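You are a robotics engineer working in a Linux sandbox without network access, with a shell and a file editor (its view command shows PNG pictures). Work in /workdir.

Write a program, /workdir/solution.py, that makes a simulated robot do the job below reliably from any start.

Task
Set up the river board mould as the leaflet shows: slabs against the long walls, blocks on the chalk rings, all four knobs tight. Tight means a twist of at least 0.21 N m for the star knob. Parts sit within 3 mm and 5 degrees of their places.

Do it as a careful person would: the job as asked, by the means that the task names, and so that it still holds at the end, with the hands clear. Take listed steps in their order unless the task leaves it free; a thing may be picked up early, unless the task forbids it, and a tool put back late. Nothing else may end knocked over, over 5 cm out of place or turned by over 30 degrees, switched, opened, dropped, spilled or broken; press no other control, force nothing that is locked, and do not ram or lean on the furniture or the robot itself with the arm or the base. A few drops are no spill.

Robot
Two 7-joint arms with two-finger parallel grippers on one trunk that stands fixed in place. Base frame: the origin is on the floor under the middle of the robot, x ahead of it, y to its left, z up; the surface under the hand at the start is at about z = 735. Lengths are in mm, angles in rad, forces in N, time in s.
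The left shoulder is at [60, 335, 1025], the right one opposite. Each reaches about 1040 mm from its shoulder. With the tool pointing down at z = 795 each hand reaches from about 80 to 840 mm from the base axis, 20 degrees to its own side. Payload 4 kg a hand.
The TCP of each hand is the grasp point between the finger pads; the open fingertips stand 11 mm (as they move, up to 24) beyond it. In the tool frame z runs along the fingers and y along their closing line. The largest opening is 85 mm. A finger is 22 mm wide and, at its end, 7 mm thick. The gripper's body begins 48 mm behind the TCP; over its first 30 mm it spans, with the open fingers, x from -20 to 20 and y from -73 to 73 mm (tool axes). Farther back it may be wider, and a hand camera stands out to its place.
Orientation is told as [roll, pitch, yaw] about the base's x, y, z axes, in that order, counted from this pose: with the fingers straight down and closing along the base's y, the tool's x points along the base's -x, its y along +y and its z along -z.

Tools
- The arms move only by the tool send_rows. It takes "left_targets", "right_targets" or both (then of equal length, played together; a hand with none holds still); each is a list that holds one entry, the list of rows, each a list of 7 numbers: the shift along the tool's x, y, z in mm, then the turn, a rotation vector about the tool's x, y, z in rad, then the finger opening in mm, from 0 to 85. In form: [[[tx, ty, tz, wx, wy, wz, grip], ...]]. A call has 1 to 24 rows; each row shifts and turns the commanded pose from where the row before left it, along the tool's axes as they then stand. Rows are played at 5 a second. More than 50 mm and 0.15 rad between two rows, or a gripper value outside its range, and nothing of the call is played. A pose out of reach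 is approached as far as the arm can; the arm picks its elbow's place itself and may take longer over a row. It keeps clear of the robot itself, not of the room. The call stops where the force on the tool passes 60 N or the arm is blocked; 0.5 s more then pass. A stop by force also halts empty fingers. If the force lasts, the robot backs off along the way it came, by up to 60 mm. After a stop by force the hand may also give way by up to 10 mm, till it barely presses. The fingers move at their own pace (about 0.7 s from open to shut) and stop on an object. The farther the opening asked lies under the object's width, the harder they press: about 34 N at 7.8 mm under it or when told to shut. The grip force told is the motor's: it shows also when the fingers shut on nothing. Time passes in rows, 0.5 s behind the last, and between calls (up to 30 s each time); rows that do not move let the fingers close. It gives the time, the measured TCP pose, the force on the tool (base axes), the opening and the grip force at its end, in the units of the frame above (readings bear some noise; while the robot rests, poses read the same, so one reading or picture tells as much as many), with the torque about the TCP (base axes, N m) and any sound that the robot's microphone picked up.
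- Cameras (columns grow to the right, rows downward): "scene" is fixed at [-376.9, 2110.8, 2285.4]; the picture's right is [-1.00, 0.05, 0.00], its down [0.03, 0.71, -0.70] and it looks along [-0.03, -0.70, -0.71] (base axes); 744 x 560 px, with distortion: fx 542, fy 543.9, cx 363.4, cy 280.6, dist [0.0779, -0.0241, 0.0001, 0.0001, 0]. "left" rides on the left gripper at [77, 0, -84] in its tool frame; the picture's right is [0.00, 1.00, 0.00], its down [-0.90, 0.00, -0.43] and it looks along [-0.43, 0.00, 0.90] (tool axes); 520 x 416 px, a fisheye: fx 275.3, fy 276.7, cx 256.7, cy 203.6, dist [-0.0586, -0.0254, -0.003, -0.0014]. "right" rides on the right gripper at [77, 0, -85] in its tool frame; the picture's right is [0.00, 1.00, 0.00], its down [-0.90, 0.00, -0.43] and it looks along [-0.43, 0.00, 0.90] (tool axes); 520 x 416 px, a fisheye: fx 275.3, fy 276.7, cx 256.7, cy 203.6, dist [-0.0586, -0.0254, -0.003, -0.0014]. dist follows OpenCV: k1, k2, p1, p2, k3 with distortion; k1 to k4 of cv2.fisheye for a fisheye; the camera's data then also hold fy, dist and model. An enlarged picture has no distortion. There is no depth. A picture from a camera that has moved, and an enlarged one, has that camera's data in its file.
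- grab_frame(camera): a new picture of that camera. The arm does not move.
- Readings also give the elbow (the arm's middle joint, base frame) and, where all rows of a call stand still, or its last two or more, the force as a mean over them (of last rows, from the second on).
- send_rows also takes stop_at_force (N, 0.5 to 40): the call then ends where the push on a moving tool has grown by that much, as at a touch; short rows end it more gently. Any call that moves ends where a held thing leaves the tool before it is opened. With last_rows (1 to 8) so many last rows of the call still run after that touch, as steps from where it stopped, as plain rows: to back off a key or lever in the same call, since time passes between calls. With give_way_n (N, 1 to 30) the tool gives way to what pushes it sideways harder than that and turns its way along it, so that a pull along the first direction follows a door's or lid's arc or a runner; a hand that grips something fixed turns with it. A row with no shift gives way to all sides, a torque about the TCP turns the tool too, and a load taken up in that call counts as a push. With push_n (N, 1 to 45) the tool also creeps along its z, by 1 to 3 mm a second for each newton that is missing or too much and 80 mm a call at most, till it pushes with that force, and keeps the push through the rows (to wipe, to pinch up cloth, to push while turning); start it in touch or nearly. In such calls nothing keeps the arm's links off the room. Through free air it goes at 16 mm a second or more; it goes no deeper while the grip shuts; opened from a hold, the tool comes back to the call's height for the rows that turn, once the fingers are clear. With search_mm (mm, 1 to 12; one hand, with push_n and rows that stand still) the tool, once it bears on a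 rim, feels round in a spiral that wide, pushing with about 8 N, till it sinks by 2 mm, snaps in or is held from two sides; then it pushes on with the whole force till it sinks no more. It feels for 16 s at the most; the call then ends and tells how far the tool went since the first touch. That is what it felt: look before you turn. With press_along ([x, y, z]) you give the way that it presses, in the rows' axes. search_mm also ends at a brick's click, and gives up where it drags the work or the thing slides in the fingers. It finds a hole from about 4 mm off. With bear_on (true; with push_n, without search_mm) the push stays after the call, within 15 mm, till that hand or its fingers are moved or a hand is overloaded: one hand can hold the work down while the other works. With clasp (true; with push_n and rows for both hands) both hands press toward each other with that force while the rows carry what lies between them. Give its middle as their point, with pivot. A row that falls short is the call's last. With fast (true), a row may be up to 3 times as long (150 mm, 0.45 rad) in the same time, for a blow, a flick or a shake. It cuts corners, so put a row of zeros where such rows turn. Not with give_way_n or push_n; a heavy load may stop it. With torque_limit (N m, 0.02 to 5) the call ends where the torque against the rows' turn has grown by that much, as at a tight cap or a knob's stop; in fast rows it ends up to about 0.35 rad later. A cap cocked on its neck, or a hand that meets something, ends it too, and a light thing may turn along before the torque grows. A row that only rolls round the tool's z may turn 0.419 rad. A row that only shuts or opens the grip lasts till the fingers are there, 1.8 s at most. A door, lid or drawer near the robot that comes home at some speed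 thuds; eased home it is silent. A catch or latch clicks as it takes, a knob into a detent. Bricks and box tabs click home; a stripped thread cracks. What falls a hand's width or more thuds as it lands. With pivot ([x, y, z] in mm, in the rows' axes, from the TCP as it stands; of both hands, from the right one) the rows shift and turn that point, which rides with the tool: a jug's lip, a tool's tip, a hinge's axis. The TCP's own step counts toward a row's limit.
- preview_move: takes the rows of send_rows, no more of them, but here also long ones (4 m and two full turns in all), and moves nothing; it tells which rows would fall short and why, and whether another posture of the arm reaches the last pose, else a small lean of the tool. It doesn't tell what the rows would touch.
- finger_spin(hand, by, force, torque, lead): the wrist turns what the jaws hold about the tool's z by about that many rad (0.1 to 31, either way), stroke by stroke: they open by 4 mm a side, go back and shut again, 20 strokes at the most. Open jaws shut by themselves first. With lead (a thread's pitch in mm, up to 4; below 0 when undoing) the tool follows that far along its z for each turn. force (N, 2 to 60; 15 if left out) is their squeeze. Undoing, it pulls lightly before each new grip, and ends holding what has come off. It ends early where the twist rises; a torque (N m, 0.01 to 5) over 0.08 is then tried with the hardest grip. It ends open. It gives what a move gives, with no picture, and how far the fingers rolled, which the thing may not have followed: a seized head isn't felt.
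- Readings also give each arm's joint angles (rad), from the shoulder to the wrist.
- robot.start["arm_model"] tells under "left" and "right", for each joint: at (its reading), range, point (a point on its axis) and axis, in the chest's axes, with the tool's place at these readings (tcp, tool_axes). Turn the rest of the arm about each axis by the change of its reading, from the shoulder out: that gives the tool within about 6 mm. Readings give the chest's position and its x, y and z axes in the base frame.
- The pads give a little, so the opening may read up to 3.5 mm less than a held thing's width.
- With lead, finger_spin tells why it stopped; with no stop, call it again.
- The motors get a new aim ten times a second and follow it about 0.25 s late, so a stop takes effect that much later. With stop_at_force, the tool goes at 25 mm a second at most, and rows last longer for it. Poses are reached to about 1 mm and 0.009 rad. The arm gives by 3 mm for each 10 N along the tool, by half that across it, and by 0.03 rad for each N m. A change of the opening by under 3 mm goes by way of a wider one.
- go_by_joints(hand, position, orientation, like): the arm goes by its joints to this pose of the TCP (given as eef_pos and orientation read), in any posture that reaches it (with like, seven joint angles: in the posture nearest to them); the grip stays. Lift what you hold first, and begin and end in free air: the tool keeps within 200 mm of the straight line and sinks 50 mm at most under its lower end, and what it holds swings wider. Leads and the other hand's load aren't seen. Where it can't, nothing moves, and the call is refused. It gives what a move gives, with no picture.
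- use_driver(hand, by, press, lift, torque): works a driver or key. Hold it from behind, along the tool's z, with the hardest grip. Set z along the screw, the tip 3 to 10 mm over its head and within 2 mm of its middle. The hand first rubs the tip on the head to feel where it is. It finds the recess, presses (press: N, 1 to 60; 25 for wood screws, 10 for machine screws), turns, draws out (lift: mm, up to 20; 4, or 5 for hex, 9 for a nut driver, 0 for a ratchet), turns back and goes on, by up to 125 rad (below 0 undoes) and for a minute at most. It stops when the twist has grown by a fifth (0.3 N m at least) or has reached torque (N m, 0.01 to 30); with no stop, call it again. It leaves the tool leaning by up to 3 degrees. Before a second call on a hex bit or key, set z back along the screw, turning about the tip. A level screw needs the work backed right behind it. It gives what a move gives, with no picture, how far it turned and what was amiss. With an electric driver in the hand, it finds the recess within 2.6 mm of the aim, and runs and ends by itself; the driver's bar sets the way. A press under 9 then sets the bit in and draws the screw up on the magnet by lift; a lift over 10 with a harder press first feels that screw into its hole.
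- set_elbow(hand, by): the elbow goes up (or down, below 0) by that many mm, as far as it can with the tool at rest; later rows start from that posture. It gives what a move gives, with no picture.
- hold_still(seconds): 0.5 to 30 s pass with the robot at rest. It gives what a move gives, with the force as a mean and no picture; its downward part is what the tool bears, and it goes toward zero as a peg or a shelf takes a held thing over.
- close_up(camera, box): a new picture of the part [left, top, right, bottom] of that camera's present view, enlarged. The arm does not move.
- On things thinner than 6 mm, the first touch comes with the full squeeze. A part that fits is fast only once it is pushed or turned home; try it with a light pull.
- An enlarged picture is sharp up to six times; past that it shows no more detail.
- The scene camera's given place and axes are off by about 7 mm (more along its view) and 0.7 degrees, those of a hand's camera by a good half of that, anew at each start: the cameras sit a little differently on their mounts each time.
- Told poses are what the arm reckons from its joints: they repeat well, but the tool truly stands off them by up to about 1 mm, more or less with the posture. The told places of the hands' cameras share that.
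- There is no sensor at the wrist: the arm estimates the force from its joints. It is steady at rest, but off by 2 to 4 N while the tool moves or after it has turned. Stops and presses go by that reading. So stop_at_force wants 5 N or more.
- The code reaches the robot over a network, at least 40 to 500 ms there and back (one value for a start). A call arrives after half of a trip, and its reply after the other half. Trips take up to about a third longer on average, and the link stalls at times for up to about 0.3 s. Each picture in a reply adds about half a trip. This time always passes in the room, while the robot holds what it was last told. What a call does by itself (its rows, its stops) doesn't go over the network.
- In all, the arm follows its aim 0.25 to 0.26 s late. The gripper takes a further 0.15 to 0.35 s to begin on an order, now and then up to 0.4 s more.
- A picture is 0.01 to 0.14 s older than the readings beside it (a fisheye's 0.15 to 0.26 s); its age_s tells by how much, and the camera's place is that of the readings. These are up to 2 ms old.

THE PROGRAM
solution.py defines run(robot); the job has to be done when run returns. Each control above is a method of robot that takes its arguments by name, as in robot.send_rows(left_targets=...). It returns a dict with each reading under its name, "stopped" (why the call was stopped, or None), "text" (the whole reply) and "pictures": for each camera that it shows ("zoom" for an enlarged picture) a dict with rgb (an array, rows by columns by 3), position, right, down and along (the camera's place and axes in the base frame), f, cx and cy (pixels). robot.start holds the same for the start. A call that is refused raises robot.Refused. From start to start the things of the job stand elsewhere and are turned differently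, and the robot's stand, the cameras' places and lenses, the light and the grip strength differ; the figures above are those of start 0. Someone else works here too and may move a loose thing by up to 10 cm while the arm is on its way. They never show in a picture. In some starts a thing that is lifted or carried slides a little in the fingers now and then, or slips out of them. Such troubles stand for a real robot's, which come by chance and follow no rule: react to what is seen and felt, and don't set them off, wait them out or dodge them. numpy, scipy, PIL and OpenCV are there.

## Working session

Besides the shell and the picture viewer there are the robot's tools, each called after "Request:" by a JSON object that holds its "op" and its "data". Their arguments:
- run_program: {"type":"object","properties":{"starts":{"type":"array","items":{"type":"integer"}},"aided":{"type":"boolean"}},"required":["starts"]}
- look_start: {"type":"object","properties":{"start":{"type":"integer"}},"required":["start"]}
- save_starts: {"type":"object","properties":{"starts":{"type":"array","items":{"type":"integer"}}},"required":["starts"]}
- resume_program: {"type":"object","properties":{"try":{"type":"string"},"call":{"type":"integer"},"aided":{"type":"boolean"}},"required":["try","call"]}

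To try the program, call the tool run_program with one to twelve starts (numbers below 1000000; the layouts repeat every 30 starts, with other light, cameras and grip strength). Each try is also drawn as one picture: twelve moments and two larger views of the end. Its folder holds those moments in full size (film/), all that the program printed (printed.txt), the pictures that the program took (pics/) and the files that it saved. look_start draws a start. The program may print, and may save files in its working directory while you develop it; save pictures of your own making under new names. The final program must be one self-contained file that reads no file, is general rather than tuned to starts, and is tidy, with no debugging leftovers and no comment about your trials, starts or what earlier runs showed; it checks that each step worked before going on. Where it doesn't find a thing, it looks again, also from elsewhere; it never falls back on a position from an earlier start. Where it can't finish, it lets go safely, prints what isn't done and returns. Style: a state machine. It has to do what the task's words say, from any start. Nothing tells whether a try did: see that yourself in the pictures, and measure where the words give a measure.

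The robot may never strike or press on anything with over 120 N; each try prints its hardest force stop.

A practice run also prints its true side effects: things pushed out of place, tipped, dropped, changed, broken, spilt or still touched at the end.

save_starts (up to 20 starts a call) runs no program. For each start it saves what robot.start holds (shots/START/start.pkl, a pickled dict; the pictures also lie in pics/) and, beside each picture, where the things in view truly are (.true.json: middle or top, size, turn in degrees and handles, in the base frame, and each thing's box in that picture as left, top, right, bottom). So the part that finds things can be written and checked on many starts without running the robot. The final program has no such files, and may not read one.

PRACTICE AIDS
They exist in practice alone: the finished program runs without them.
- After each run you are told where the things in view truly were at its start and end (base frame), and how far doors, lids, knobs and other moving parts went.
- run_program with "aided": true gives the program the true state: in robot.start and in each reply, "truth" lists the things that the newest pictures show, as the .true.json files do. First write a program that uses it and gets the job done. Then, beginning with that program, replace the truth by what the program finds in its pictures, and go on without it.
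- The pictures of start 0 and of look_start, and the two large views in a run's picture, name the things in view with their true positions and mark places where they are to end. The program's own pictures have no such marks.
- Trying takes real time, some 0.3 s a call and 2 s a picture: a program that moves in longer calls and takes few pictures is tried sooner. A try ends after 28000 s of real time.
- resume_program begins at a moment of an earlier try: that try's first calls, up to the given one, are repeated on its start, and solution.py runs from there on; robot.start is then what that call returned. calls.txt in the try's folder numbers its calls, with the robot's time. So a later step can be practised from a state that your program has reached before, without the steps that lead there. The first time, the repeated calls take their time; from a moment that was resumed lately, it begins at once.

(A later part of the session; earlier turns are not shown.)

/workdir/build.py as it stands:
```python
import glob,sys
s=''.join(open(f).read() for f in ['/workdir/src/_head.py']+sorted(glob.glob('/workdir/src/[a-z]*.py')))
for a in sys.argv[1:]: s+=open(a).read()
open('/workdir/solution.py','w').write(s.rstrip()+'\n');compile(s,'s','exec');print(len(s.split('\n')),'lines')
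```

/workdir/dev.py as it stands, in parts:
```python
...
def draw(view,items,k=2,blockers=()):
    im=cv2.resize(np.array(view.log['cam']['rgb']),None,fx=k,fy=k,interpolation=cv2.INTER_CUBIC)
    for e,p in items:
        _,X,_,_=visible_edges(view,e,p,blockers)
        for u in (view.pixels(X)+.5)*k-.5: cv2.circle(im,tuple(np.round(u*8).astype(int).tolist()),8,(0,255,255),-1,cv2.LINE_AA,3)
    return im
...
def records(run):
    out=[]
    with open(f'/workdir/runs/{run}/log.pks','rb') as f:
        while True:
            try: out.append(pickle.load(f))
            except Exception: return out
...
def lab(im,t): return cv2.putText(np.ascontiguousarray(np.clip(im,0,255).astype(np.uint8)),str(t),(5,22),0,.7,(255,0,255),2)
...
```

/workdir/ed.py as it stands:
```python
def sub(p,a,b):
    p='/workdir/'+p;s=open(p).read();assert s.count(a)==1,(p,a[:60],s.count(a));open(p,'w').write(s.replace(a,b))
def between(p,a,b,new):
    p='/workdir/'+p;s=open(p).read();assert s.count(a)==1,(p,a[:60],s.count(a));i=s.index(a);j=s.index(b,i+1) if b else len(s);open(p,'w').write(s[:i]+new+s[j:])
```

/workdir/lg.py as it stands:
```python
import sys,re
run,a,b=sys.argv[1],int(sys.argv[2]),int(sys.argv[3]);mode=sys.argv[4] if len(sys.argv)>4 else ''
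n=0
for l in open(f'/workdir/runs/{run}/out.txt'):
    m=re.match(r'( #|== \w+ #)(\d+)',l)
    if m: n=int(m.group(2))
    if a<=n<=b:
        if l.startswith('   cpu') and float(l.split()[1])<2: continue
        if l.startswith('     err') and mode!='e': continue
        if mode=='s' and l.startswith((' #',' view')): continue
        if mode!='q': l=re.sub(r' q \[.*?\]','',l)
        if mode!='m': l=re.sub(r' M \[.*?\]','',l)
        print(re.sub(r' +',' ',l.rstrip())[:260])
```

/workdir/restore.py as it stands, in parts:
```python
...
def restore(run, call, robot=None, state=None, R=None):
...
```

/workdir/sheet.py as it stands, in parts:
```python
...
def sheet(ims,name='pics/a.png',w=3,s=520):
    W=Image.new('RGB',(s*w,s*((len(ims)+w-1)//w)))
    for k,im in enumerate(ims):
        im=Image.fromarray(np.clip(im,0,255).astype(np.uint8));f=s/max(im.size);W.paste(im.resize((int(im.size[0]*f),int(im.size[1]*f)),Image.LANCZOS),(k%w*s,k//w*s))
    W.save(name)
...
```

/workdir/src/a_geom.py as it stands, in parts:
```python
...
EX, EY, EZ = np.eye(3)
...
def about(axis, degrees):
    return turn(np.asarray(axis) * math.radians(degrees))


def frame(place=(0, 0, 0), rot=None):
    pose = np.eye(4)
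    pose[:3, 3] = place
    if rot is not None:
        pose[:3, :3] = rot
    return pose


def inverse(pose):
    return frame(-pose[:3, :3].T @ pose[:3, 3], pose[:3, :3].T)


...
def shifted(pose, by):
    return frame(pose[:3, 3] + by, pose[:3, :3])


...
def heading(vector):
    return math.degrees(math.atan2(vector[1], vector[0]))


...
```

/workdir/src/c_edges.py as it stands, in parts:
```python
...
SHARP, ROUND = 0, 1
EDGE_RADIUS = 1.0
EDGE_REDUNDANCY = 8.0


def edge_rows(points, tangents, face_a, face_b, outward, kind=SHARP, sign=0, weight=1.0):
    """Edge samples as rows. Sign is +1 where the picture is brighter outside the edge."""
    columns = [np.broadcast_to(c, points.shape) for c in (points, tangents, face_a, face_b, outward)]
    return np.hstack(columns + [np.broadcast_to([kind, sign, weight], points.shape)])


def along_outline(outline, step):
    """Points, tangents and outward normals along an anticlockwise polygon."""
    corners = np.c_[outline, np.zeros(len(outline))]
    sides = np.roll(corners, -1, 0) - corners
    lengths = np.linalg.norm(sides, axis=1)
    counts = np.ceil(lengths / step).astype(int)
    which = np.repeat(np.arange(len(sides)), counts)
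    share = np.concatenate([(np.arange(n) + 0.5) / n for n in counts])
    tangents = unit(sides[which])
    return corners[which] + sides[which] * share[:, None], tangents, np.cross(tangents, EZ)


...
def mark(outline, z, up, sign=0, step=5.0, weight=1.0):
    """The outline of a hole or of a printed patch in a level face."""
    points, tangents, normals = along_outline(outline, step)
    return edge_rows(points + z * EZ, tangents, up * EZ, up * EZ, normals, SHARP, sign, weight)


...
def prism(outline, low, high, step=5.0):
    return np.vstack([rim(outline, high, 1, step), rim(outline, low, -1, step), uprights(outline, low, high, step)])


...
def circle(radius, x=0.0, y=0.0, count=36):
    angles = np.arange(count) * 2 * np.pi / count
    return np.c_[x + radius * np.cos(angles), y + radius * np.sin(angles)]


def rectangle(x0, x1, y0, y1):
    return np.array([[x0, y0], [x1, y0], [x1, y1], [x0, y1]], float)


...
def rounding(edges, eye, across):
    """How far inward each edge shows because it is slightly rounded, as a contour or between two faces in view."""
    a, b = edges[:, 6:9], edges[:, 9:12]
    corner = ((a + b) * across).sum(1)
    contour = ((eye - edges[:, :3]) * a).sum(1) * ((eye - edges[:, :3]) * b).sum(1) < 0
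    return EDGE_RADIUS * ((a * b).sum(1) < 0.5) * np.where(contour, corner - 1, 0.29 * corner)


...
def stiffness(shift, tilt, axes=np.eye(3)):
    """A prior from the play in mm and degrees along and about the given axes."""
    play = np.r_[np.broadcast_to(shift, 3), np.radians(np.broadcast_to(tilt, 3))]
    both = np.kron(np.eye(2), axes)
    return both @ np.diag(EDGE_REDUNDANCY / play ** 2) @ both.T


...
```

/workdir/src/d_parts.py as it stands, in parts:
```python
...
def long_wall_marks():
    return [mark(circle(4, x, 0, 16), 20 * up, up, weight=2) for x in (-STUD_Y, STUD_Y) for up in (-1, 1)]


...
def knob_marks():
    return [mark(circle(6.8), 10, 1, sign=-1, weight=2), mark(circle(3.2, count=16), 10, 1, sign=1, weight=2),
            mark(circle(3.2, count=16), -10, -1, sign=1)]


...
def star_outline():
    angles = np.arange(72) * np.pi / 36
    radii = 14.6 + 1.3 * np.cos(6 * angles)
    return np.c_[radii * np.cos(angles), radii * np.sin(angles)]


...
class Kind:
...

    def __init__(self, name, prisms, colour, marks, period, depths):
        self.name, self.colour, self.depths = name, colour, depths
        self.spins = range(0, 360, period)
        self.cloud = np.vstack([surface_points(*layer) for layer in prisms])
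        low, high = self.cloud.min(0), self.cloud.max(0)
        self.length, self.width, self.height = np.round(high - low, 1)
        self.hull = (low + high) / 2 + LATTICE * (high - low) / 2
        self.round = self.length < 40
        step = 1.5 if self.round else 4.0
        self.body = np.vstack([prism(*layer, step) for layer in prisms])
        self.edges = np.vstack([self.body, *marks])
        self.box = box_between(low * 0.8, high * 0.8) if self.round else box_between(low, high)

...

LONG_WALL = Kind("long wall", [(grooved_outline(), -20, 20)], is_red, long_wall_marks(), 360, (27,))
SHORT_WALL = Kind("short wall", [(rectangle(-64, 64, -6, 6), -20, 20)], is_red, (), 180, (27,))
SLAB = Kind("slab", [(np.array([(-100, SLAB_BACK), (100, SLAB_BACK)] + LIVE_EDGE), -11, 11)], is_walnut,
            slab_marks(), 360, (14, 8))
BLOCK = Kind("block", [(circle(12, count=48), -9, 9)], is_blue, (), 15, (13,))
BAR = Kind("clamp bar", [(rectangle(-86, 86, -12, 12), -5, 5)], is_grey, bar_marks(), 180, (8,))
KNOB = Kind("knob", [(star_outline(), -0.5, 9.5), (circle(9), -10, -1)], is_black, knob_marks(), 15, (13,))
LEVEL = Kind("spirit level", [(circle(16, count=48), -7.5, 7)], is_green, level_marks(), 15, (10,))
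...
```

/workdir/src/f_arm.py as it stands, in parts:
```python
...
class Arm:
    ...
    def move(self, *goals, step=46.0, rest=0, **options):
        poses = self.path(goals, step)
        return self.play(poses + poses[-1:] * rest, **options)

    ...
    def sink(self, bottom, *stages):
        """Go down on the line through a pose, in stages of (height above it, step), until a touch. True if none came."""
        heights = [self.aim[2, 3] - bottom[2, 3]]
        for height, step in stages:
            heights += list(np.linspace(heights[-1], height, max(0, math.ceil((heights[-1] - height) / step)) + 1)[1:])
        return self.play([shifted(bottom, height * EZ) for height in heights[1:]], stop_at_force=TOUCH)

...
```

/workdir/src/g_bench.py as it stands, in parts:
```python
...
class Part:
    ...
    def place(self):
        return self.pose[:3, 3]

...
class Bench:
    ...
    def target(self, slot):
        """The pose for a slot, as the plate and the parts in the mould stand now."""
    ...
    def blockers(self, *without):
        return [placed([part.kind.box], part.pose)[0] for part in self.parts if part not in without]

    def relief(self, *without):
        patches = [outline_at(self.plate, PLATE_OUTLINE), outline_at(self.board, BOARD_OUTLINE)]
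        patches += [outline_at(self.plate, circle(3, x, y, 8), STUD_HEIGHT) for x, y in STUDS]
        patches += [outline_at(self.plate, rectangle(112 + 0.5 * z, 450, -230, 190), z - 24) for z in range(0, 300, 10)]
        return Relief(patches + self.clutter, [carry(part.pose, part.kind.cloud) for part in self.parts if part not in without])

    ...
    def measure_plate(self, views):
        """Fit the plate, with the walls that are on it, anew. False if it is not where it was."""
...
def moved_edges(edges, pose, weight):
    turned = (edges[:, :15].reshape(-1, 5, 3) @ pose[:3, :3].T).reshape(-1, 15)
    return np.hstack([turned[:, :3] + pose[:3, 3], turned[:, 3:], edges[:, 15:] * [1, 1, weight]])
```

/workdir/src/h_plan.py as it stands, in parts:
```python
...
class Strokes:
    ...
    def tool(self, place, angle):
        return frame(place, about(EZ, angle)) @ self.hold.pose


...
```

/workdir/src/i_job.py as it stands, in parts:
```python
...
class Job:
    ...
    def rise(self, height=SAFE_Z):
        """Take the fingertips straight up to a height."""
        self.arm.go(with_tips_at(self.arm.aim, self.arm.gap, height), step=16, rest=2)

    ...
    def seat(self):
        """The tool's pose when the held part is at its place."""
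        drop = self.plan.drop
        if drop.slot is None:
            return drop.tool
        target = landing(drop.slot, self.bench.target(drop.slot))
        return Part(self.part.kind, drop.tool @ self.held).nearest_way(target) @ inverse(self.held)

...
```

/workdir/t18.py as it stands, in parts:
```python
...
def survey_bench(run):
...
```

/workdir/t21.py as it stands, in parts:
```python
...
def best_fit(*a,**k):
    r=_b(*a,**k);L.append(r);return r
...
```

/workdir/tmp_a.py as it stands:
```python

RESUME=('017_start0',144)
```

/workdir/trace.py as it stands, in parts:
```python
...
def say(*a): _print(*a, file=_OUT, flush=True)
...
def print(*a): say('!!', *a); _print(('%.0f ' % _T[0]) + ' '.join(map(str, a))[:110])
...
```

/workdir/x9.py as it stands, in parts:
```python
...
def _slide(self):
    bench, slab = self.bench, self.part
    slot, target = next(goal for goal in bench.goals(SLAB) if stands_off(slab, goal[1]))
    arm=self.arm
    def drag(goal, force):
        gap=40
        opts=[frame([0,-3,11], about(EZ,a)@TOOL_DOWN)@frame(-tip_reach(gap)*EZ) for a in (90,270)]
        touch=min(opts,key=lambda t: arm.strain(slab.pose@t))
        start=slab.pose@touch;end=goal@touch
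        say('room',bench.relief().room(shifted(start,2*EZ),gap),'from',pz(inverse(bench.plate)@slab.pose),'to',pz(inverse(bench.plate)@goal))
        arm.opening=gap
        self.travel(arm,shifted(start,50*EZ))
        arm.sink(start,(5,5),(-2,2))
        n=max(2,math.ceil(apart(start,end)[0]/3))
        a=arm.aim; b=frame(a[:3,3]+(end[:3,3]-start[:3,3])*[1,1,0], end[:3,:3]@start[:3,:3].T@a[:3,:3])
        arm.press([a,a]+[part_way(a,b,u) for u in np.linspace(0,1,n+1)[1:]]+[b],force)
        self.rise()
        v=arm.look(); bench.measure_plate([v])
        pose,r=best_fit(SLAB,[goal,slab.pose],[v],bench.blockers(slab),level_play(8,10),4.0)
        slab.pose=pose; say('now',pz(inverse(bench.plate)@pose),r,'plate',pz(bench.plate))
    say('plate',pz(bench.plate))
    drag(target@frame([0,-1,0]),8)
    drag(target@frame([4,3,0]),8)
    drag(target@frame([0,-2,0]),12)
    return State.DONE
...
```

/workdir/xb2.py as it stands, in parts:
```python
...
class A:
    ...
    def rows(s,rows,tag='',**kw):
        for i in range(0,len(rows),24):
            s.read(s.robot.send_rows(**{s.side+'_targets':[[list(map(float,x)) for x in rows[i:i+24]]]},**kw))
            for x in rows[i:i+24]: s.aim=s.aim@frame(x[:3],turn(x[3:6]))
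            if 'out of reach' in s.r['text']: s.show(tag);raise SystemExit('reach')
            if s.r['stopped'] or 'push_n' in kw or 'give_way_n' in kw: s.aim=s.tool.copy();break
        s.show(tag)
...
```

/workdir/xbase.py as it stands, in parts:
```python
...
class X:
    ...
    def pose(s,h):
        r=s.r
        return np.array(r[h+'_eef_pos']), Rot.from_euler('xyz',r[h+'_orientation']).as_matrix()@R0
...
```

```bash
cd /workdir; python lg.py 019_start0 0 999 | cut -c1-230
```

```text
== CHOOSE #144 t 0
 plan slab [561.58 -54.4 780. ] yaw -90.6 up [ 0. 0. 100.] r0.83 right cost 1.0 hold [ 0. 1.15 18.62] lean 0 open 48/64/52 near slab
== SLIDE #144 t 0
plate [580.53 -54.88 769. ] yaw -0.3 up [ 0. 0.01 100. ]
room 7 from [-18.95 0.38 11. ] yaw -90.3 up [ -0. -0.01 100. ] to [-38. -0. 11.] yaw -90.0 up [ 0. -0. 100.]
 #145 339.8 go<travel r [558.6, -54.1, 863.6] [0.002, 0.0, 3.131] F [-1.4, 0.7, 1.7] gap 40.0 0.1
 #146 343.1 sink<drag r [558.7, -54.4, 813.3] [0.002, 0.002, 3.129] F [-0.7, -0.4, 2.7] gap 40.0 0.2
 #147 345.9 press<drag r [542.0, -53.6, 813.2] [0.0, 0.003, 3.138] F [0.1, -0.3, 9.1] gap 40.3 0.6
 #148 348.0 go<rise r [539.8, -54.8, 866.6] [-0.002, -0.004, 3.138] F [-0.3, 1.6, -2.9] gap 40.0 0.1
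 view 49 drag<_slide r fisheye
now [-35.42 1.26 11. ] yaw -89.7 up [ -0. -0. 100.] 0.7623807248702895 plate [579.85 -55.18 769. ] yaw -0.3 up [ 0. 0.02 100. ]
room 7 from [-35.42 1.26 11. ] yaw -89.7 up [ -0. -0. 100.] to [-33.32 -3.69 11. ] yaw -90.0 up [ -0. -0. 100.]
 #150 350.9 go<travel r [541.3, -54.4, 863.9] [0.0, 0.004, 3.138] F [-0.1, 1.6, -0.3] gap 40.0 0.1
 #151 354.4 sink<drag r [541.5, -53.8, 813.4] [0.002, 0.004, -3.137] F [-2.4, -0.8, 0.7] gap 40.0 0.9
 #152 356.2 press<drag r [545.3, -57.8, 813.3] [0.0, 0.007, 3.138] F [-2.3, 0.5, 6.9] gap 40.0 0.8
 #153 358.3 go<rise r [543.9, -59.1, 867.0] [0.002, 0.004, 3.138] F [0.3, 0.8, -2.2] gap 40.0 0.1
 view 50 drag<_slide r fisheye
now [-31.8 -2.13 11. ] yaw -90.0 up [ -0. -0. 100.] 0.7478083005363353 plate [580.29 -55.56 769. ] yaw -0.2 up [ 0. 0.02 100. ]
room 7 from [-31.8 -2.13 11. ] yaw -90.0 up [ -0. -0. 100.] to [-38.77 0.71 11. ] yaw -90.0 up [ -0. -0. 100.]
 #155 361.1 go<travel r [545.2, -57.6, 863.5] [0.002, -0.005, 3.138] F [-0.2, -0.8, -0.7] gap 40.0 0.1
 #156 364.4 sink<drag r [545.8, -56.9, 813.5] [0.002, -0.003, 3.138] F [-0.2, 0.2, 4.8] gap 40.0 0.7
 #157 366.4 press<drag r [542.8, -55.0, 813.3] [0.002, 0.005, 3.136] F [3.7, -1.4, 10.2] gap 40.3 1.4
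 #158 368.5 go<rise r [538.9, -54.4, 866.6] [0.0, -0.002, 3.136] F [0.7, 0.2, -0.8] gap 40.0 0.0
 view 51 drag<_slide r fisheye
now [-35.07 -0.35 11. ] yaw -89.9 up [ -0. -0.01 100. ] 0.7589375621185783 plate [580.03 -55.44 769. ] yaw -0.2 up [ 0. 0.02 100. ]
 slab [-35.07 -0.35 11. ] yaw -89.9 up [ -0. -0.01 100. ] r0.83 None | plate [580.03 -55.44 769. ] yaw -0.2 up [
```

```bash
cd /workdir; ls runs/017_start0 runs/017_start0/film | head -40; python lg.py 017_start0 144 178 s | cut -c1-200; python lg.py 017_start0 254 260 s | cut -c1-200
```

```text
runs/017_start0:
calls.txt
film
film.png
log.pks
out.txt
pics
printed.txt
solution.py

runs/017_start0/film:
00_0s.png
01_23s.png
02_61s.png
03_86s.png
04_153s.png
05_227s.png
06_286s.png
07_400s.png
08_496s.png
09_625s.png
10_858s.png
11_917s.png
== CHOOSE #144 t 334
 plan slab [561.58 -54.4 780. ] yaw -90.6 up [ 0. 0. 100.] r0.83 right cost 1.0 hold [ 0. 1.15 18.62] lean 0 open 48/64/52 near slab
== SLIDE #144 t 334
 slab [-37. 0.38 11. ] yaw -90.0 up [ 0. -0. 100.] r0.83 None | plate [580.53 -54.88 769. ] yaw -0.3 up [
== CHECK #151 t 349
 slab [-37.58 -0.94 11. ] yaw -90.6 up [ -0. -0.01 100. ] r0.86 near slab | plate [580.53 -54.88 769. ] yaw -0.3 up [
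== CHOOSE #152 t 349
 plan slab [ 560.32 -283.14 764. ] yaw 0.4 up [ -0. 0. 100.] r0.70 right cost 6.1 hold [-77.97 -3.75 25.83] lean 10 open 38/54/44 far slab
== APPROACH #152 t 349
 plan slab [ 560.58 -282.61 764. ] yaw -0.5 up [ 0. -0. 100.] r0.83 right cost 5.6 hold [-77.97 -3.75 25.83] lean 10 open 38/54/44 far slab
== GRASP #154 t 355
 slab [ -18.97 -226.83 -5.04] yaw -0.3 up [ 0.01 -0.26 100. ] r0.83 None | plate [580.53 -54.88 769. ] yaw -0.3 up [
== CARRY #159 t 363
 slab [ -18.97 -226.83 -5.04] yaw -0.3 up [ 0.01 -0.26 100. ] r0.83 None | plate [580.53 -54.88 769. ] yaw -0.3 up [
== ALIGN #160 t 368
 held shift [ 0.99 0.22 -0.14] turn [-0.06 0.05 -0.14] r0.97
 held shift [-0.19 -0.19 0.1 ] turn [ 0.16 0.04 -0.01] r0.94
 slab [18.82 0.25 58.21] yaw 90.1 up [ -0.32 0.13 100. ] r0.94 None | plate [580.72 -54.71 769. ] yaw -0.3 up [
== INSERT #164 t 373
 slab [19.21 -0.26 10.97] yaw 90.0 up [ 0.37 -0.17 100. ] r0.94 None | plate [580.72 -54.71 769. ] yaw -0.3 up [
== RELEASE #167 t 382
 slab [19.21 -0.26 10.97] yaw 90.0 up [ 0.37 -0.17 100. ] r0.94 None | plate [580.72 -54.71 769. ] yaw -0.3 up [
== CHECK #169 t 386
 slab [18.71 -0.27 11. ] yaw 89.7 up [ -0. -0.02 100. ] r0.84 None | plate [580.72 -54.71 769. ] yaw -0.3 up [
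== CHOOSE #170 t 386
 plan slab [599.43 -55.08 780. ] yaw 89.3 up [ 0. -0. 100.] r0.84 right cost 5.6 hold [-77.97 -3.75 25.83] lean 10 open 38/54/44 far slab
== SLIDE #170 t 386
 slab [37. -0.27 11. ] yaw 90.0 up [ 0. -0. 100.] r0.84 None | plate [580.72 -54.71 769. ] yaw -0.3 up [
== CHECK #177 t 404
 slab [36.96 1.24 11. ] yaw 89.7 up [ -0. -0.01 100. ] r0.78 far slab | plate [580.72 -54.71 769. ] yaw -0.3 up [
== CHOOSE #178 t 404
 plan block [449.42 49.51 762. ] yaw -0.0 up [ 0. 0. 100.] r0.88 right cost 0.8 hold [ 0. 0. 20.3] lean 0 open 24/40/34 near right block
== APPROACH #178 t 404
== CHOOSE #254 t 520
 plan block [623.98 0.77 799.99] yaw 3.6 up [ 0. 0. 100.] r0.83 right cost 0.7 hold [ 0. 0. 20.3] lean 0 open 24/40/34 far left block
== INSPECT #254 t 520
 block [42.9 55.71 31. ] yaw 4.3 up [ -0.01 -0.03 100. ] r0.83 far left block | plate [580.45 -54.96 769. ] yaw -0.5 up [
 seen long wall [68.06 1.14 20. ] far long wall
 seen long wall [-68.22 -0.43 20. ] near long wall
 seen short wall [ -0.37 107.86 20. ] left short wall
 seen short wall [ -0.18 -107.82 20. ] right short wall
 seen slab [37.32 1.15 11. ] far slab
 seen slab [-37.37 -0.55 11. ] near slab
 seen block [-41.29 -55.13 31. ] near right block
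 seen block [42.9 55.71 31. ] far left block
 seen block [-41.72 54.5 31. ] near left block
 seen block [ 42.2 -53.3 31. ] far right block
 seen clamp bar [-23.86 329.05 -10.91] None
 seen clamp bar [ -18.55 -376.81 -11.13] None
 seen knob [-193.29 31.77 -6.25] None
 seen knob [-210.94 102.59 -6.24] None
 seen knob [-211.72 -191.05 -6.33] None
 seen knob [-172.2 -84.92 -6.29] None
 seen spirit level [-242.12 186.97 -18.7 ] None
== CHOOSE #260 t 538
 plan clamp bar [559.25 274.27 758. ] yaw 0.3 up [ -0. 0. 100.] r0.84 left cost 1.1 hold [ 0. 0. 21.3] lean 0 open 24/40/36 left clamp bar
== APPROACH #260 t 538
```

```bash
cd /workdir; python - <<'E'
from ed import *
between('x9.py',"        arm.sink(start,(5,5),(-2,2))","        self.rise()","""        arm.sink(start,(5,5),(-force,2))
        down=(arm.aim[2,3]-start[2,3])*EZ
        arm.move(shifted(end,down),step=3)
        say('lag',arm.tool[:3,3]-end[:3,3])
        arm.move(shifted(arm.aim,6*EZ),step=2)
        say('lag',arm.tool[:3,3]-end[:3,3])
""")
sub('x9.py',"""frame([0,-1,0]),8)""","frame([0,-1,0]),3.5)")
sub('x9.py',"""frame([4,3,0]),8)""","frame([4,3,0]),3.5)")
sub('x9.py',"""frame([0,-2,0]),12)""","frame([0,-3,0]),3.5)")
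E
python build.py tmp_a.py trace.py x9.py
```

```text
2103 lines
```

Request:
{"op": "resume_program", "data": {"try": "017_start0", "call": 144}}

```text
start 0: the program ran to its end; ended at 373 s after 18 calls; force stops 0; side effects: none; picture: runs/020_start0/film.png
truly, at the start (base frame, mm): long mould wall middle [540.0, 125.0, 773.0], turned -180.0 degrees; short mould wall middle [439.0, 223.0, 773.0], turned 0.0 degrees; live-edge walnut slab middle [560.0, -282.0, 764.0], turned 0.0 degrees; clamp bar middle [560.0, 275.0, 758.0], turned 0.0 degrees; long mould wall middle [540.0, 175.0, 773.0], turned -180.0 degrees; short mould wall middle [589.0, 218.0, 773.0], turned 12.0 degrees; live-edge walnut slab middle [560.0, -362.0, 764.0], turned 0.0 degrees; clamp bar middle [560.0, -431.0, 758.0], turned 0.0 degrees; hold-down block middle [450.0, 50.0, 762.0], turned -90.0 degrees; hold-down block middle [446.0, 6.0, 762.0], turned 48.0 degrees; hold-down block middle [450.0, -66.0, 762.0], turned -90.0 degrees; hold-down block middle [450.0, -124.0, 762.0], turned -90.0 degrees; round spirit level middle [341.0, 135.0, 751.0], turned -90.0 degrees; star knob middle [371.0, 50.0, 763.0], turned 37.0 degrees; star knob middle [388.0, -21.0, 763.0], turned -90.0 degrees; star knob middle [408.0, -139.0, 763.0], turned 176.0 degrees
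truly, at the end (base frame, mm): long mould wall middle [511.0, -55.0, 789.0], turned -90.0 degrees; short mould wall middle [580.0, -163.0, 789.0], turned -179.0 degrees; live-edge walnut slab middle [560.0, -282.0, 764.0], turned 0.0 degrees; clamp bar middle [560.0, 275.0, 758.0], turned 0.0 degrees; long mould wall middle [648.0, -54.0, 789.0], turned 90.0 degrees; short mould wall middle [580.0, 53.0, 789.0], turned 1.0 degrees; live-edge walnut slab middle [543.0, -55.0, 780.0], turned -90.0 degrees; clamp bar middle [560.0, -431.0, 758.0], turned 0.0 degrees; hold-down block middle [450.0, 50.0, 762.0], turned -90.0 degrees; hold-down block middle [446.0, 6.0, 762.0], turned 48.0 degrees; hold-down block middle [450.0, -66.0, 762.0], turned -90.0 degrees; hold-down block middle [450.0, -124.0, 762.0], turned -90.0 degrees; round spirit level middle [341.0, 135.0, 751.0], turned -90.0 degrees; star knob middle [371.0, 50.0, 763.0], turned 37.0 degrees; star knob middle [388.0, -21.0, 763.0], turned -90.0 degrees; star knob middle [408.0, -139.0, 763.0], turned 176.0 degrees
real 39 cpu 2 calls 162 pics 52
```

```bash
cd /workdir; python lg.py 020_start0 0 999 | cut -c1-200
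```

```text
== CHOOSE #144 t 0
 plan slab [561.58 -54.4 780. ] yaw -90.6 up [ 0. 0. 100.] r0.83 right cost 1.0 hold [ 0. 1.15 18.62] lean 0 open 48/64/52 near slab
== SLIDE #144 t 0
plate [580.53 -54.88 769. ] yaw -0.3 up [ 0. 0.01 100. ]
room 7 from [-18.95 0.38 11. ] yaw -90.3 up [ -0. -0.01 100. ] to [-38. -0. 11.] yaw -90.0 up [ 0. -0. 100.]
 #145 339.7 go<travel r [558.7, -54.1, 863.1] [0.002, 0.0, 3.131] F [-1.4, 0.6, 2.0] gap 40.0 0.1
 #146 343.2 sink<drag r [559.0, -53.9, 813.3] [0.002, 0.002, 3.131] F [-1.4, -1.1, 4.8] gap 40.0 0.2
 #147 345.5 drag<_slide r [541.8, -54.6, 813.3] [0.002, 0.002, 3.138] F [1.7, -0.9, 2.5] gap 40.0 0.1
lag [ 2.27 0.07 -0.6 ]
 #148 347.2 drag<_slide r [539.7, -54.7, 816.8] [0.0, -0.003, 3.14] F [-0.1, -0.1, -3.0] gap 40.0 0.1
lag [ 0.17 -0.03 2.9 ]
 #149 349.4 go<rise r [539.7, -54.8, 873.9] [0.0, -0.003, 3.14] F [1.1, 0.9, -1.8] gap 40.0 0.1
 view 49 drag<_slide r fisheye
now [-36.76 -0.06 11. ] yaw -90.1 up [ 0. -0. 100.] 0.7499315811816667 plate [580.3 -54.93 769. ] yaw -0.4 up [ 0. 0.02 100. ]
room 7 from [-36.76 -0.06 11. ] yaw -90.1 up [ 0. -0. 100.] to [-33.77 -3.99 11. ] yaw -89.9 up [ -0. -0. 100.]
 #151 352.3 go<travel r [540.4, -54.6, 863.4] [0.002, -0.005, 3.138] F [0.4, -0.1, -0.1] gap 40.0 0.0
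 #152 355.9 sink<drag r [540.8, -54.8, 813.3] [0.001, 0.0, 3.129] F [-2.8, 1.0, 5.1] gap 40.0 0.6
 #153 357.2 drag<_slide r [543.8, -57.4, 813.4] [0.0, 0.0, 3.131] F [-3.6, 3.5, 4.3] gap 40.0 0.1
lag [ 0.29 1.29 -0.5 ]
 #154 358.9 drag<_slide r [543.5, -58.6, 816.8] [0.0, 0.0, 3.131] F [-1.3, 3.0, -1.6] gap 40.0 0.1
lag [-0.01 0.09 2.9 ]
 #155 361.0 go<rise r [543.3, -59.4, 872.8] [0.0, 0.0, 3.131] F [-1.1, 0.2, -3.1] gap 40.0 0.2
 view 50 drag<_slide r fisheye
now [-33.62 -1.99 11. ] yaw -90.2 up [ -0. -0.01 100. ] 0.6888418710008322 plate [579.99 -55.38 769. ] yaw -0.3 up [ 0. 0.02 100. ]
room 7 from [-33.62 -1.99 11. ] yaw -90.2 up [ -0. -0.01 100. ] to [-39.46 0.49 11. ] yaw -90.0 up [ -0. -0.01 100. ]
 #157 363.9 go<travel r [543.7, -57.4, 863.4] [0.0, -0.002, 3.131] F [-0.2, 1.3, -1.2] gap 40.0 0.2
 #158 367.4 sink<drag r [544.0, -56.6, 813.2] [0.001, 0.002, 3.131] F [-2.1, -0.9, 6.3] gap 40.0 0.5
 #159 369.0 drag<_slide r [540.0, -54.6, 813.5] [0.002, 0.005, 3.138] F [2.1, -1.4, 5.8] gap 40.0 0.4
lag [ 2.47 0.06 -0.4 ]
 #160 370.7 drag<_slide r [537.9, -54.4, 816.8] [0.0, 0.002, 3.14] F [0.6, -0.1, 0.5] gap 40.0 0.1
lag [0.37 0.26 2.9 ]
 #161 372.8 go<rise r [537.8, -54.8, 873.0] [0.002, 0.002, 3.14] F [-1.2, -1.8, -1.0] gap 40.0 0.1
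 view 51 drag<_slide r fisheye
now [-37.13 0.16 11. ] yaw -90.0 up [ -0. -0.01 100. ] 0.7952764484291736 plate [579.81 -55.22 769. ] yaw -0.3 up [ 0. 0.02 100. ]
 slab [-37.13 0.16 11. ] yaw -90.0 up [ -0. -0.01 100. ] r0.83 None | plate [579.81 -55.22 769. ] yaw -0.3 up [
```

```bash
cd /workdir; cat t9.py | head -30; cat t12.py | head -40; ls pics/bench_* | tr '\n' ' '
```

```text
from dev import *
import time,os
RUNS=['009_start1','009_start19','009_start27']+['010_start%d'%s for s in (0,2,8,9,11,13,25)]
def prep(run):
    V,arms=loadv(run,True);f='pics/cal_%s.pkl'%run
    if not os.path.exists(f):
        p0=spot_plate(V[:2]);d={}
        for h,a in arms.items():
            p,q=fit_camera(a,p0,[v for v in V if v.arm is a and v.tool[2,3]<950]);d[h]=(a.mount,a.white)
        pickle.dump((p,d),open(f,'wb'))
    p,d=pickle.load(open(f,'rb'))
    for h,a in arms.items(): a.mount,a.white=d[h]
    for v in V: v.clear=v.clear_pixels()
    return p,[v for v in V if v.lens.get('model')=='fisheye']
if __name__=='__main__':
  for run in RUNS:
    p,views=prep(run);t=time.time()
    chart = Chart(views, p[:2, 3] - (330, 700), p[:2, 3] + (330, 700), 6.0)
    layers, seen = chart.layers([is_pine(*view.tint) for view in views], BOARD_Z)
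    wood=(layers*seen).sum(0)/np.maximum(seen.sum(0),1)
    s,xy,yaw=chart.patches(wood,330,750,0.1,18)[0]
    b,q=slide_onto(rim(BOARD_OUTLINE,0,1,10),[frame([*xy,BOARD_Z],about(EZ,yaw))],views,8)
    o=[]
    chart = Chart(views, p[:2, 3] - (330, 700), p[:2, 3] + (330, 700), 4.0)
    for pose,l,w in regions(chart, chart.coloured(is_blue, CLOTH_Z), 5000):
        starts = [frame([*(pose[:2, 3] + shift), TUB_Z], about(EZ, heading(b[:3, 0]) + yaw)) for shift in itertools.product((-24, 0, 24), repeat=2) for yaw in (0, 90)]
        vs=best_views(views, shifted(pose, TUB_Z * EZ)[:3, 3] * [1, 0.8, 1], 4)
        tub,qq=slide_onto(tub_edges(),starts,vs,14)
        o+=[(pose-p)[:2,3].round(),round(l),round(w),(tub-p)[:2,3].round(),round(qq,2),round(slide_onto(tub_edges(),[p@frame([155,510,51])],vs,8)[1],2),'|']
    print(run,round(s,2),xy-p[:2,3],round(yaw),(b-p)[:2,3],round(heading(b[:3,0]),1),round(q,2),*o,round(time.time()-t,1))
from dev import *
import time
NAMES={'long mould wall':LONG_WALL,'short mould wall':SHORT_WALL,'live-edge walnut slab':SLAB,'hold-down block':BLOCK,'clamp bar':BAR,'star knob':KNOB,'round spirit level':LEVEL}
def true_bench(s):
    T=truth(s);d=pickle.load(open(f'shots/{s}/start.pkl','rb'))
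    tj=json.load(open(f'shots/{s}/pics/000_scene.true.json'))
    p=spot_plate(load_start(s));xy=p[:2,3]
    c=np.array([min((480,530,580,630,680),key=lambda v:abs(v-xy[0])),round((xy[1]+5)/10)*10-5,PLATE_Z])
    B=Bench(frame(c));B.board=frame(c+[-60,-20,-16])
    B.clutter=[outline_at(frame([c[0]+155,c[1]+510,TUB_Z]),tub_outline(312,242),2),outline_at(frame([c[0]+160,c[1]-560,0]),rectangle(-140,140,-156,156),CLOTH_Z)]
    for t in T:
        k=NAMES[t['name']];tilt=t['tilt']%180;P=frame(t['centre'],about(EZ,t['yaw']))
        if tilt:
            if k.round: P=frame(t['centre'],about(EZ,t['yaw'])@about(EY,tilt))
            else:
                opts=[frame(t['centre'],about(about(EZ,a)@EX,tilt)@P[:3,:3]) for a in range(0,360,5)]
                def pen(Q):
                    X=carry(Q,k.cloud[::10]);return np.maximum(B.floors(X)-X[:,2],0).max()+abs(X[:,2].min()-735)
                P=min(opts,key=pen)
        B.parts.append(Part(k,P))
    class R: start=d
    arms=[Arm(R,h) for h in('left','right')]
    return B,arms
def park(a): a.tool=a.aim=pointing_down([480,470*a.sign,1000],90*a.sign);a.roll=1.5
if __name__=='__main__':
  for s in map(int,sys.argv[1:]):
    B,arms=true_bench(s);[park(a) for a in arms];o=[];t=time.time()
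    for n in range(22):
        sl=B.open_slots()
        sl=[x for x in sl if B.loose(x.kind)]
        if not sl: break
        k=sl[0].kind;goals=[(x,B.target(x)) for x in sl if x.kind is k];parts=B.loose(k)
        up=[p for p in parts if p.tilt<30]
        P=plan_move(B,arms,up,goals) if up else None;tag=''
        if P is None:
            for p in parts:
                P=P or plan_detour(B,arms,p,goals)
            tag='DETOUR'
        if P is None: o.append(f'NOPLAN {k.name} {parts[0].place.round()}');B.parts.remove(parts[0]);continue
        G=inverse(P.part.pose)@P.tool
pics/bench_009_start1.pkl pics/bench_009_start19.pkl pics/bench_009_start27.pkl pics/bench_010_start0.pkl pics/bench_010_start11.pkl pics/bench_010_start13.pkl pics/bench_010_start2.pkl pics/bench_010_start25.pkl pics/bench_010_start8.pkl pics/bench_010_start9.pkl 
```

```bash
cd /workdir; cat > t24.py <<'E'
from t18 import *
ims=[]
for run in ('010_start8','010_start9','009_start27','010_start25'):
    B,arms=survey_bench(run);R=B.relief().widened[0]
    im=cv2.applyColorMap(np.uint8(np.clip((R/10-735)*3,0,255)),cv2.COLORMAP_TURBO)[...,::-1][150:900,200:1500][::-1,::-1]
    ims.append(lab(im,run))
    for q in B.parts:
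        if q.kind is BAR or q.tilt>3 or q.place[2]<756+0*q.kind.height and not q.kind.round: print(run,q.kind.name,(inverse(B.board)@q.pose)[:3,3].round(1),'yaw %.0f tilt %.0f r%.2f'%(heading(q.pose[:3,0]),q.tilt,q.rating),q.place.round())
sheet(ims,w=2,s=800)
E
python t24.py
```

```text
010_start8 short wall [181.2 287.7   2. ] yaw 96 tilt 0 r0.78 [801. 212. 755.]
010_start8 clamp bar [  41.1 -355.7    5. ] yaw 0 tilt 0 r0.81 [ 660. -431.  758.]
010_start8 clamp bar [-80.7 399.2 -13. ] yaw -178 tilt 0 r0.70 [539. 324. 740.]
010_start9 clamp bar [ -98.7 -314.2    5. ] yaw -84 tilt 0 r0.75 [ 421. -287.  758.]
010_start9 clamp bar [-70.4 393.2 -13. ] yaw -179 tilt 0 r0.70 [452. 420. 740.]
010_start9 spirit level [  -0.3 -395.1   -3.7] yaw -85 tilt 88 r0.81 [ 519. -368.  749.]
009_start27 clamp bar [134.7 390.9 -13. ] yaw 179 tilt 0 r0.84 [555. 316. 740.]
009_start27 clamp bar [  14.4 -358.4    5. ] yaw 179 tilt 0 r0.82 [ 433. -433.  758.]
010_start25 clamp bar [  40.  -355.5    5. ] yaw -180 tilt 0 r0.78 [ 460. -431.  758.]
010_start25 clamp bar [-93.9 390.1   1.1] yaw -153 tilt 12 r0.70 [327. 315. 754.]
010_start25 knob [-197.5 -178.3   -0.8] yaw -170 tilt 87 r0.44 [ 223. -253.  752.]
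```

```bash
cd /workdir; python lg.py 017_start0 306 330 m | cut -c1-250; python lg.py 017_start0 378 396 m | cut -c1-200; grep -h -A3 "== START_THREAD" runs/01[67]*/out.txt | grep -v "err\|==" | cut -c1-150
```

```text
 #306 633.5 go<grasp r [388.3, -20.3, 813.4] [0.004, 0.0, -3.089] F [0.9, -0.1, -0.6] M [0.04, 0.24, -0.17] gap 32.0 33.5
 knob [-193.19 34.11 -6.21] yaw -0.5 up [ 0.08 -2.11 99.98] r0.62 None | plate [580.78 -55.18 769.01] yaw -0.3 up [
== CARRY #306 t 634
 #307 639.1 go<travel r [503.5, -103.5, 893.3] [0.021, 0.003, -0.288] F [3.9, -2.7, -0.4] M [0.05, 0.58, 0.07] gap 32.0 33.6
 #308 641.2 go<travel r [512.6, -109.4, 893.5] [0.023, 0.002, -0.068] F [2.4, -2.1, -1.9] M [-0.04, 0.34, 0.05] gap 32.0 33.3
 knob [-193.19 34.11 -6.21] yaw -0.5 up [ 0.08 -2.11 99.98] r0.62 None | plate [580.78 -55.18 769.01] yaw -0.3 up [
== ALIGN #308 t 641
 view 99 align<<module> r fisheye
 view 100 align<<module> r zoom
 held shift [0.75 0.84 0.33] turn [-0.06 0.02 -0.08] r0.88
 #311 644.2 go<align r [512.8, -110.5, 880.3] [0.023, 0.002, -0.068] F [3.7, -1.5, 0.4] M [-0.02, 0.51, 0.04] gap 32.0 33.4
 view 101 align<<module> r fisheye
 view 102 align<<module> r zoom
 held shift [-0.45 -0.39 -0.17] turn [ 0.04 0.01 -0.03] r0.88
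 #314 646.4 go<settle r [511.8, -110.6, 880.5] [0.023, 0.0, -0.068] F [3.9, -1.7, -0.4] M [-0.13, 0.45, -0.09] gap 32.0 34.3
 knob [-67.21 -54.77 90.51] yaw 172.6 up [ 0.26 0.09 100. ] r0.88 None | plate [580.4 -55.63 769.01] yaw -0.2 up [
== INSERT #314 t 646
 #315 648.5 sink<insert r [512.4, -110.2, 859.4] [0.023, -0.001, -0.068] F [1.1, -1.5, 2.0] M [0.24, -0.05, 0.19] gap 32.0 33.6
 knob [-67.21 -54.77 90.51] yaw 172.6 up [ 0.26 0.09 100. ] r0.88 None | plate [580.4 -55.63 769.01] yaw -0.2 up [
== START_THREAD #315 t 648
 #316 653.9 press<start_thread r [512.3, -109.8, 854.6] [0.023, -0.002, 3.07] F [-6.3, -0.3, 4.0] M [0.25, -0.37, 0.1] gap 32.0 33.9
 knob [-68.11 -54.9 64.81] yaw -7.6 up [ 0.11 -0.19 100. ] r0.88 near right knob | plate [580.4 -55.63 769.01] yaw -0.2 up [ turned 0 h 4.8
== SPIN #316 t 654
 #317 655.6 grip<take_hold r [512.2, -109.8, 854.6] [0.023, -0.002, 3.07] F [-4.0, 1.4, 1.1] M [0.21, -0.36, 0.15] gap 40.7 0.1
 #318 659.1 sweep<take_hold r [513.6, -109.8, 853.6] [0.002, -0.007, -0.135] F [-1.3, -1.0, -0.7] M [0.2, -0.06, 0.05] gap 40.7 0.0
 #319 660.0 go<settle r [513.2, -109.3, 853.3] [0.0, -0.005, -0.138] F [-1.3, -0.7, -0.4] M [0.1, -0.19, 0.05] gap 40.7 0.1
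 #320 660.9 go<settle r [512.0, -110.5, 854.6] [0.0, 0.003, -0.138] F [-0.7, 0.1, -1.4] M [0.0, -0.17, -0.08] gap 40.7 0.0
 #321 663.0 grip<take_hold r [512.2, -110.2, 854.9] [0.0, 0.003, -0.14] F [-1.1, 0.0, -1.3] M [0.04, -0.2, -0.13] gap 32.0 20.2
 #322 667.6 sweep<stroke r [511.5, -110.2, 854.5] [-0.002, 0.004, 1.428] F [-5.2, -0.2, 0.9] M [0.38, -0.23, 0.05] gap 32.0 20.0
 #323 668.9 grip<take_hold r [512.7, -110.4, 854.8] [-0.002, 0.002, 1.438] F [-2.1, -0.1, 0.5] M [0.4, -0.16, 0.26] gap 41.0 0.0
 #324 673.5 sweep<take_hold r [512.6, -110.5, 855.5] [0.004, 0.0, -0.129] F [0.8, -1.0, -0.8] M [0.22, 0.08, 0.11] gap 41.0 0.1
 #325 674.4 go<settle r [512.3, -110.3, 855.1] [0.0, 0.002, -0.134] F [1.1, -0.8, -0.4] M [0.17, 0.16, 0.08] gap 41.0 0.2
 #326 675.3 go<settle r [512.3, -110.8, 853.9] [0.002, 0.002, -0.134] F [0.8, -0.9, -0.3] M [0.07, 0.17, 0.12] gap 41.0 0.0
 #327 676.6 grip<take_hold r [512.2, -110.4, 853.8] [0.002, 0.002, -0.134] F [0.7, -0.1, -0.3] M [0.31, 0.13, 0.16] gap 27.7 8.4
 #328 682.1 sweep<stroke r [511.7, -110.0, 853.8] [-0.002, 0.002, 1.433] F [-1.4, 1.4, 0.6] M [-0.08, -0.17, 0.07] gap 27.7 7.6
 #329 684.1 grip<take_hold r [512.3, -110.1, 854.5] [-0.002, 0.002, 1.435] F [-1.4, 2.0, 1.2] M [-0.02, -0.1, -0.05] gap 41.0 0.1
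 #330 688.3 sweep<take_hold r [512.7, -110.2, 854.9] [0.005, -0.005, -0.654] F [-1.2, 1.1, 0.2] M [-0.19, -0.18, -0.03] gap 41.0 0.1
 #378 777.7 go<settle r [512.3, -110.0, 851.2] [-0.002, -0.002, -0.92] F [0.1, -0.5, 1.2] M [0.3, 0.06, 0.08] gap 41.8 0.0
 #379 779.2 grip<take_hold r [512.2, -110.0, 850.0] [-0.002, 0.0, -0.92] F [0.1, 0.1, 1.9] M [0.2, 0.05, -0.04] gap 27.7 6.5
 #380 783.0 sweep<stroke r [511.7, -110.4, 849.6] [0.0, -0.005, 1.697] F [-1.3, 1.9, -1.7] M [-0.05, 0.02, 0.16] gap 27.7 6.7
 #381 784.4 grip<take_hold r [511.7, -110.3, 849.7] [0.0, -0.002, 1.698] F [-1.2, 1.5, -1.5] M [-0.07, -0.02, 0.03] gap 41.8 0.1
 #382 788.5 sweep<take_hold r [512.4, -110.6, 850.5] [0.007, 0.0, -0.393] F [0.5, 0.5, -0.3] M [-0.17, 0.04, -0.02] gap 41.8 0.1
 #383 789.8 grip<take_hold r [512.0, -110.5, 850.0] [0.005, 0.0, -0.396] F [0.9, 0.4, -0.2] M [-0.21, 0.04, 0.12] gap 27.7 6.8
 #384 792.1 sweep<stroke r [512.2, -111.7, 848.9] [0.002, 0.004, -1.644] F [-3.6, 0.8, -0.2] M [-0.13, -0.39, -0.24] gap 31.7 20.0 stopped in row 6 (right hand): the torque grew by the amount asked; t
 knob [-68. -55. 60.] yaw -65.5 up [ -0.01 -0.04 100. ] r0.88 near right knob | plate [580.4 -55.63 769.01] yaw -0.2 up [ turned 2036 h -0.8
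== TIGHTEN #384 t 792
 #385 793.4 grip<take_hold r [512.2, -111.7, 848.9] [0.002, 0.003, -1.642] F [-2.2, 1.0, -0.4] M [-0.1, -0.22, -0.14] gap 40.7 0.0
 #386 795.5 sweep<take_hold r [512.1, -110.0, 850.0] [0.0, 0.004, -0.098] F [0.3, -3.4, -0.8] M [0.35, 0.1, -0.2] gap 40.7 0.1
 #387 797.6 grip<take_hold r [512.4, -110.2, 850.2] [0.002, 0.003, -0.1] F [-0.4, -3.4, -1.3] M [0.32, 0.09, -0.27] gap 29.2 19.8
 #388 799.2 sweep<forces_fingers_apart r [512.2, -110.1, 850.3] [0.002, 0.004, -0.23] F [0.9, -2.4, -1.4] M [0.2, 0.04, 0.09] gap 28.1 18.5
 #389 800.4 sweep<forces_fingers_apart r [512.2, -110.1, 850.3] [0.002, 0.002, -0.361] F [2.9, -0.9, -2.1] M [-0.04, 0.29, 0.22] gap 28.1 19.2
 #390 801.5 sweep<forces_fingers_apart r [512.0, -110.0, 850.2] [0.0, 0.002, -0.5] F [1.9, -0.8, -1.1] M [0.0, 0.23, 0.42] gap 28.4 20.2
 #391 802.6 sweep<forces_fingers_apart r [511.9, -109.9, 850.1] [0.0, 0.002, -0.635] F [0.6, -0.4, -1.7] M [0.16, 0.03, 0.46] gap 29.9 25.2
 #392 804.1 grip<let_go_of_knob r [512.0, -109.9, 850.1] [-0.002, 0.002, -0.658] F [-0.4, -0.7, -1.6] M [0.13, -0.03, -0.1] gap 40.7 0.1
 #393 806.0 go<rise r [511.9, -109.9, 886.7] [-0.002, 0.002, -0.658] F [-0.3, -0.9, -1.5] M [0.05, 0.01, -0.23] gap 40.7 0.0
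 view 103 measure_knob<tighten r fisheye
 view 104 look_at<measure_knob r zoom
!! TIGHTEN: a knob binds before it is down
 knob [-69.31 -53.35 63.11] yaw 2.3 up [ 0.02 0. 100. ] r0.88 near right knob | plate [579.75 -55.91 769.01] yaw -0.4 up [ turned 2068 h 3.1
== RECOVER #395 t 806
 #396 808.0 grip<recover r [511.8, -109.9, 886.5] [-0.002, 0.002, -0.658] F [-0.7, -1.1, -1.4] M [0.08, -0.04, -0.22] gap 40.7 0.0
 #316 653.9 press<start_thread r [512.3, -109.8, 854.6] [0.023, -0.002, 3.07] F [-6.3, -0.3, 4.0] M [0.25, -0.37, 0.1] gap 32.0 33.9 q [ 0.39  0.67 -0
    knob [-68.11 -54.9   64.81] yaw -7.6 up [  0.11  -0.19 100.  ] r0.88 near right knob | plate [580.4  -55.63 769.01] yaw -0.2 up [   turned 0 h 4.8
--
 #573 975.8 press<start_thread l [461.8, 50.2, 855.3] [0.005, -0.002, 2.005] F [2.3, 1.8, 5.0] M [0.0, 0.12, 0.02] gap 31.9 39.9 q [ 0.38  0.67 -0.36 
    knob [-66.97  56.12  65.25] yaw 174.2 up [ -0.3  -0.  100. ] r0.83 near left knob | plate [528.82  -5.29 769.01] yaw -0.2 up [   turned 0 h 5.2
--
 #427 857.3 press<start_thread r [461.8, -10.3, 854.6] [-0.023, 0.004, -2.997] F [0.6, -1.2, 4.0] M [0.15, 0.27, -0.08] gap 32.0 30.5 q [ 0.43  0.7  -
    knob [-68.33 -54.97  65.52] yaw 11.9 up [ -0.29   0.19 100.  ] r0.83 near right knob | plate [530.57  43.75 769.01] yaw -0.9 up [ - turned 0 h 5.5
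```

```bash
cd /workdir; python - <<'E'
from ed import *
f='src/c_edges.py'
sub(f,"EDGE_RADIUS = 1.0\n","")
between(f,"def edge_rows(","def along_outline",'''def edge_rows(points, tangents, face_a, face_b, outward, kind=SHARP, sign=0, weight=1.0):
    """Edge samples as rows. Sign is +1 where the picture is brighter outside; the last column is the edge's radius."""
    columns = [np.broadcast_to(c, points.shape) for c in (points, tangents, face_a, face_b, outward)]
    return np.hstack(columns + [np.tile([kind, sign, weight, 1.0], (len(points), 1))])


''')
sub(f,"return EDGE_RADIUS * (","return edges[:, 18] * (")
sub('src/g_bench.py',"edges[:, 15:] * [1, 1, weight]","edges[:, 15:] * [1, 1, weight, 1]")
f='src/d_parts.py'
sub(f,"radii = 14.6 + 1.3 * np.cos(6 * angles)","radii = 14.95 - 1.35 * np.cos(6 * angles)")
sub(f,"marks, period, depths):","marks, period, depths, edge_radius=1.0):")
sub(f,"        self.edges = np.vstack([self.body, *marks])","        self.body[:, 18] = edge_radius\n        self.edges = np.vstack([self.body, *marks])")
sub(f,"is_blue, (), 15, (13,))","is_blue, (), 15, (13,), 2.0)")
sub(f,"[(star_outline(), -0.5, 9.5), (circle(9), -10, -1)], is_black, knob_marks(), 15, (13,))","[(star_outline(), 1, 10), (circle(9), -10, 1)], is_black, knob_marks(), 15, (13,), 2.5)")
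sub(f,"mark(circle(3.2, count=16), 10, 1, sign=1, weight=2)","mark(circle(3.4, count=16), 10, 1, sign=1, weight=2)")
sub(f,"(rectangle(-64, 64, -6, 6), -20, 20)], is_red, (), 180, (27,))","(rectangle(-64, 64, -6, 6), -20, 20)], is_red, (), 180, (27, 18))")
sub(f,"long_wall_marks(), 360, (27,))","long_wall_marks(), 360, (27, 18))")
E
cat > t25.py <<'E'
from dev import *
import dev
R=records('017_start0');ims=[]
for call in (384,402,420):
    job,state,rec=restore('017_start0',call,state='TIGHTEN',R=R);B=job.bench;knob=job.part
    n=rec['views'];v0,v=job.view_no(n),job.view_no(n+1)
    B.measure_plate([v0,v]);seat=B.target(knob.slot)
    starts=[seat@frame(h*EZ,about(EZ,s)) for h in(0,5) for s in (0,20,40)]
    star=prism(star_outline(),1,10,1.5)
    for name,r,e in (('all',0,KNOB.edges),('marks',0,np.vstack(knob_marks())),('star1',1,0),('star2.5',2.5,0),('star4',4,0)):
        if r: s=star.copy();s[:,18]=r;e=np.vstack([s,*knob_marks()])
        p,q=best_fit(KNOB,starts,[v],B.blockers(knob),stiffness([.3,.3,3],[.1,.1,10]),3.0,e)
        print(call,name,(inverse(seat)@p)[:3,3],round(heading(p[:3,0])%60,1),round(q,2),round(knob.screwing.flats%60,1))
        if name in('all','star2.5') and call!=420: ims.append(draw(v,[(e,p)],1))
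sheet(ims,w=2,s=600)
E
python t25.py
```

```text
384 all [ 0.3   0.36 -0.1 ] 30.7 0.58 54.2
384 marks [ 0.32  0.33 -0.14] 39.6 0.99 54.2
384 star1 [ 0.31  0.33 -0.21] 30.4 0.75 54.2
384 star2.5 [ 0.25  0.39 -0.  ] 31.0 0.76 54.2
384 star4 [ 0.3   0.36 -0.01] 34.0 0.78 54.2
402 all [ 0.03  0.34 -0.05] 31.4 0.61 1.8
402 marks [ 0.01  0.28 -0.18] 19.7 0.99 1.8
402 star1 [ 0.    0.19 -0.43] 32.4 0.75 1.8
402 star2.5 [0.03 0.39 0.03] 31.3 0.76 1.8
402 star4 [0.03 0.38 0.1 ] 33.4 0.78 1.8
420 all [-0.01  0.41  0.06] 31.7 0.61 1.1
420 marks [-0.03  0.36 -0.07] 39.6 0.99 1.1
420 star1 [-0.03  0.29 -0.25] 31.6 0.75 1.1
420 star2.5 [-0.01  0.44  0.09] 31.3 0.75 1.1
420 star4 [-0.01  0.42  0.17] 32.6 0.78 1.1
```

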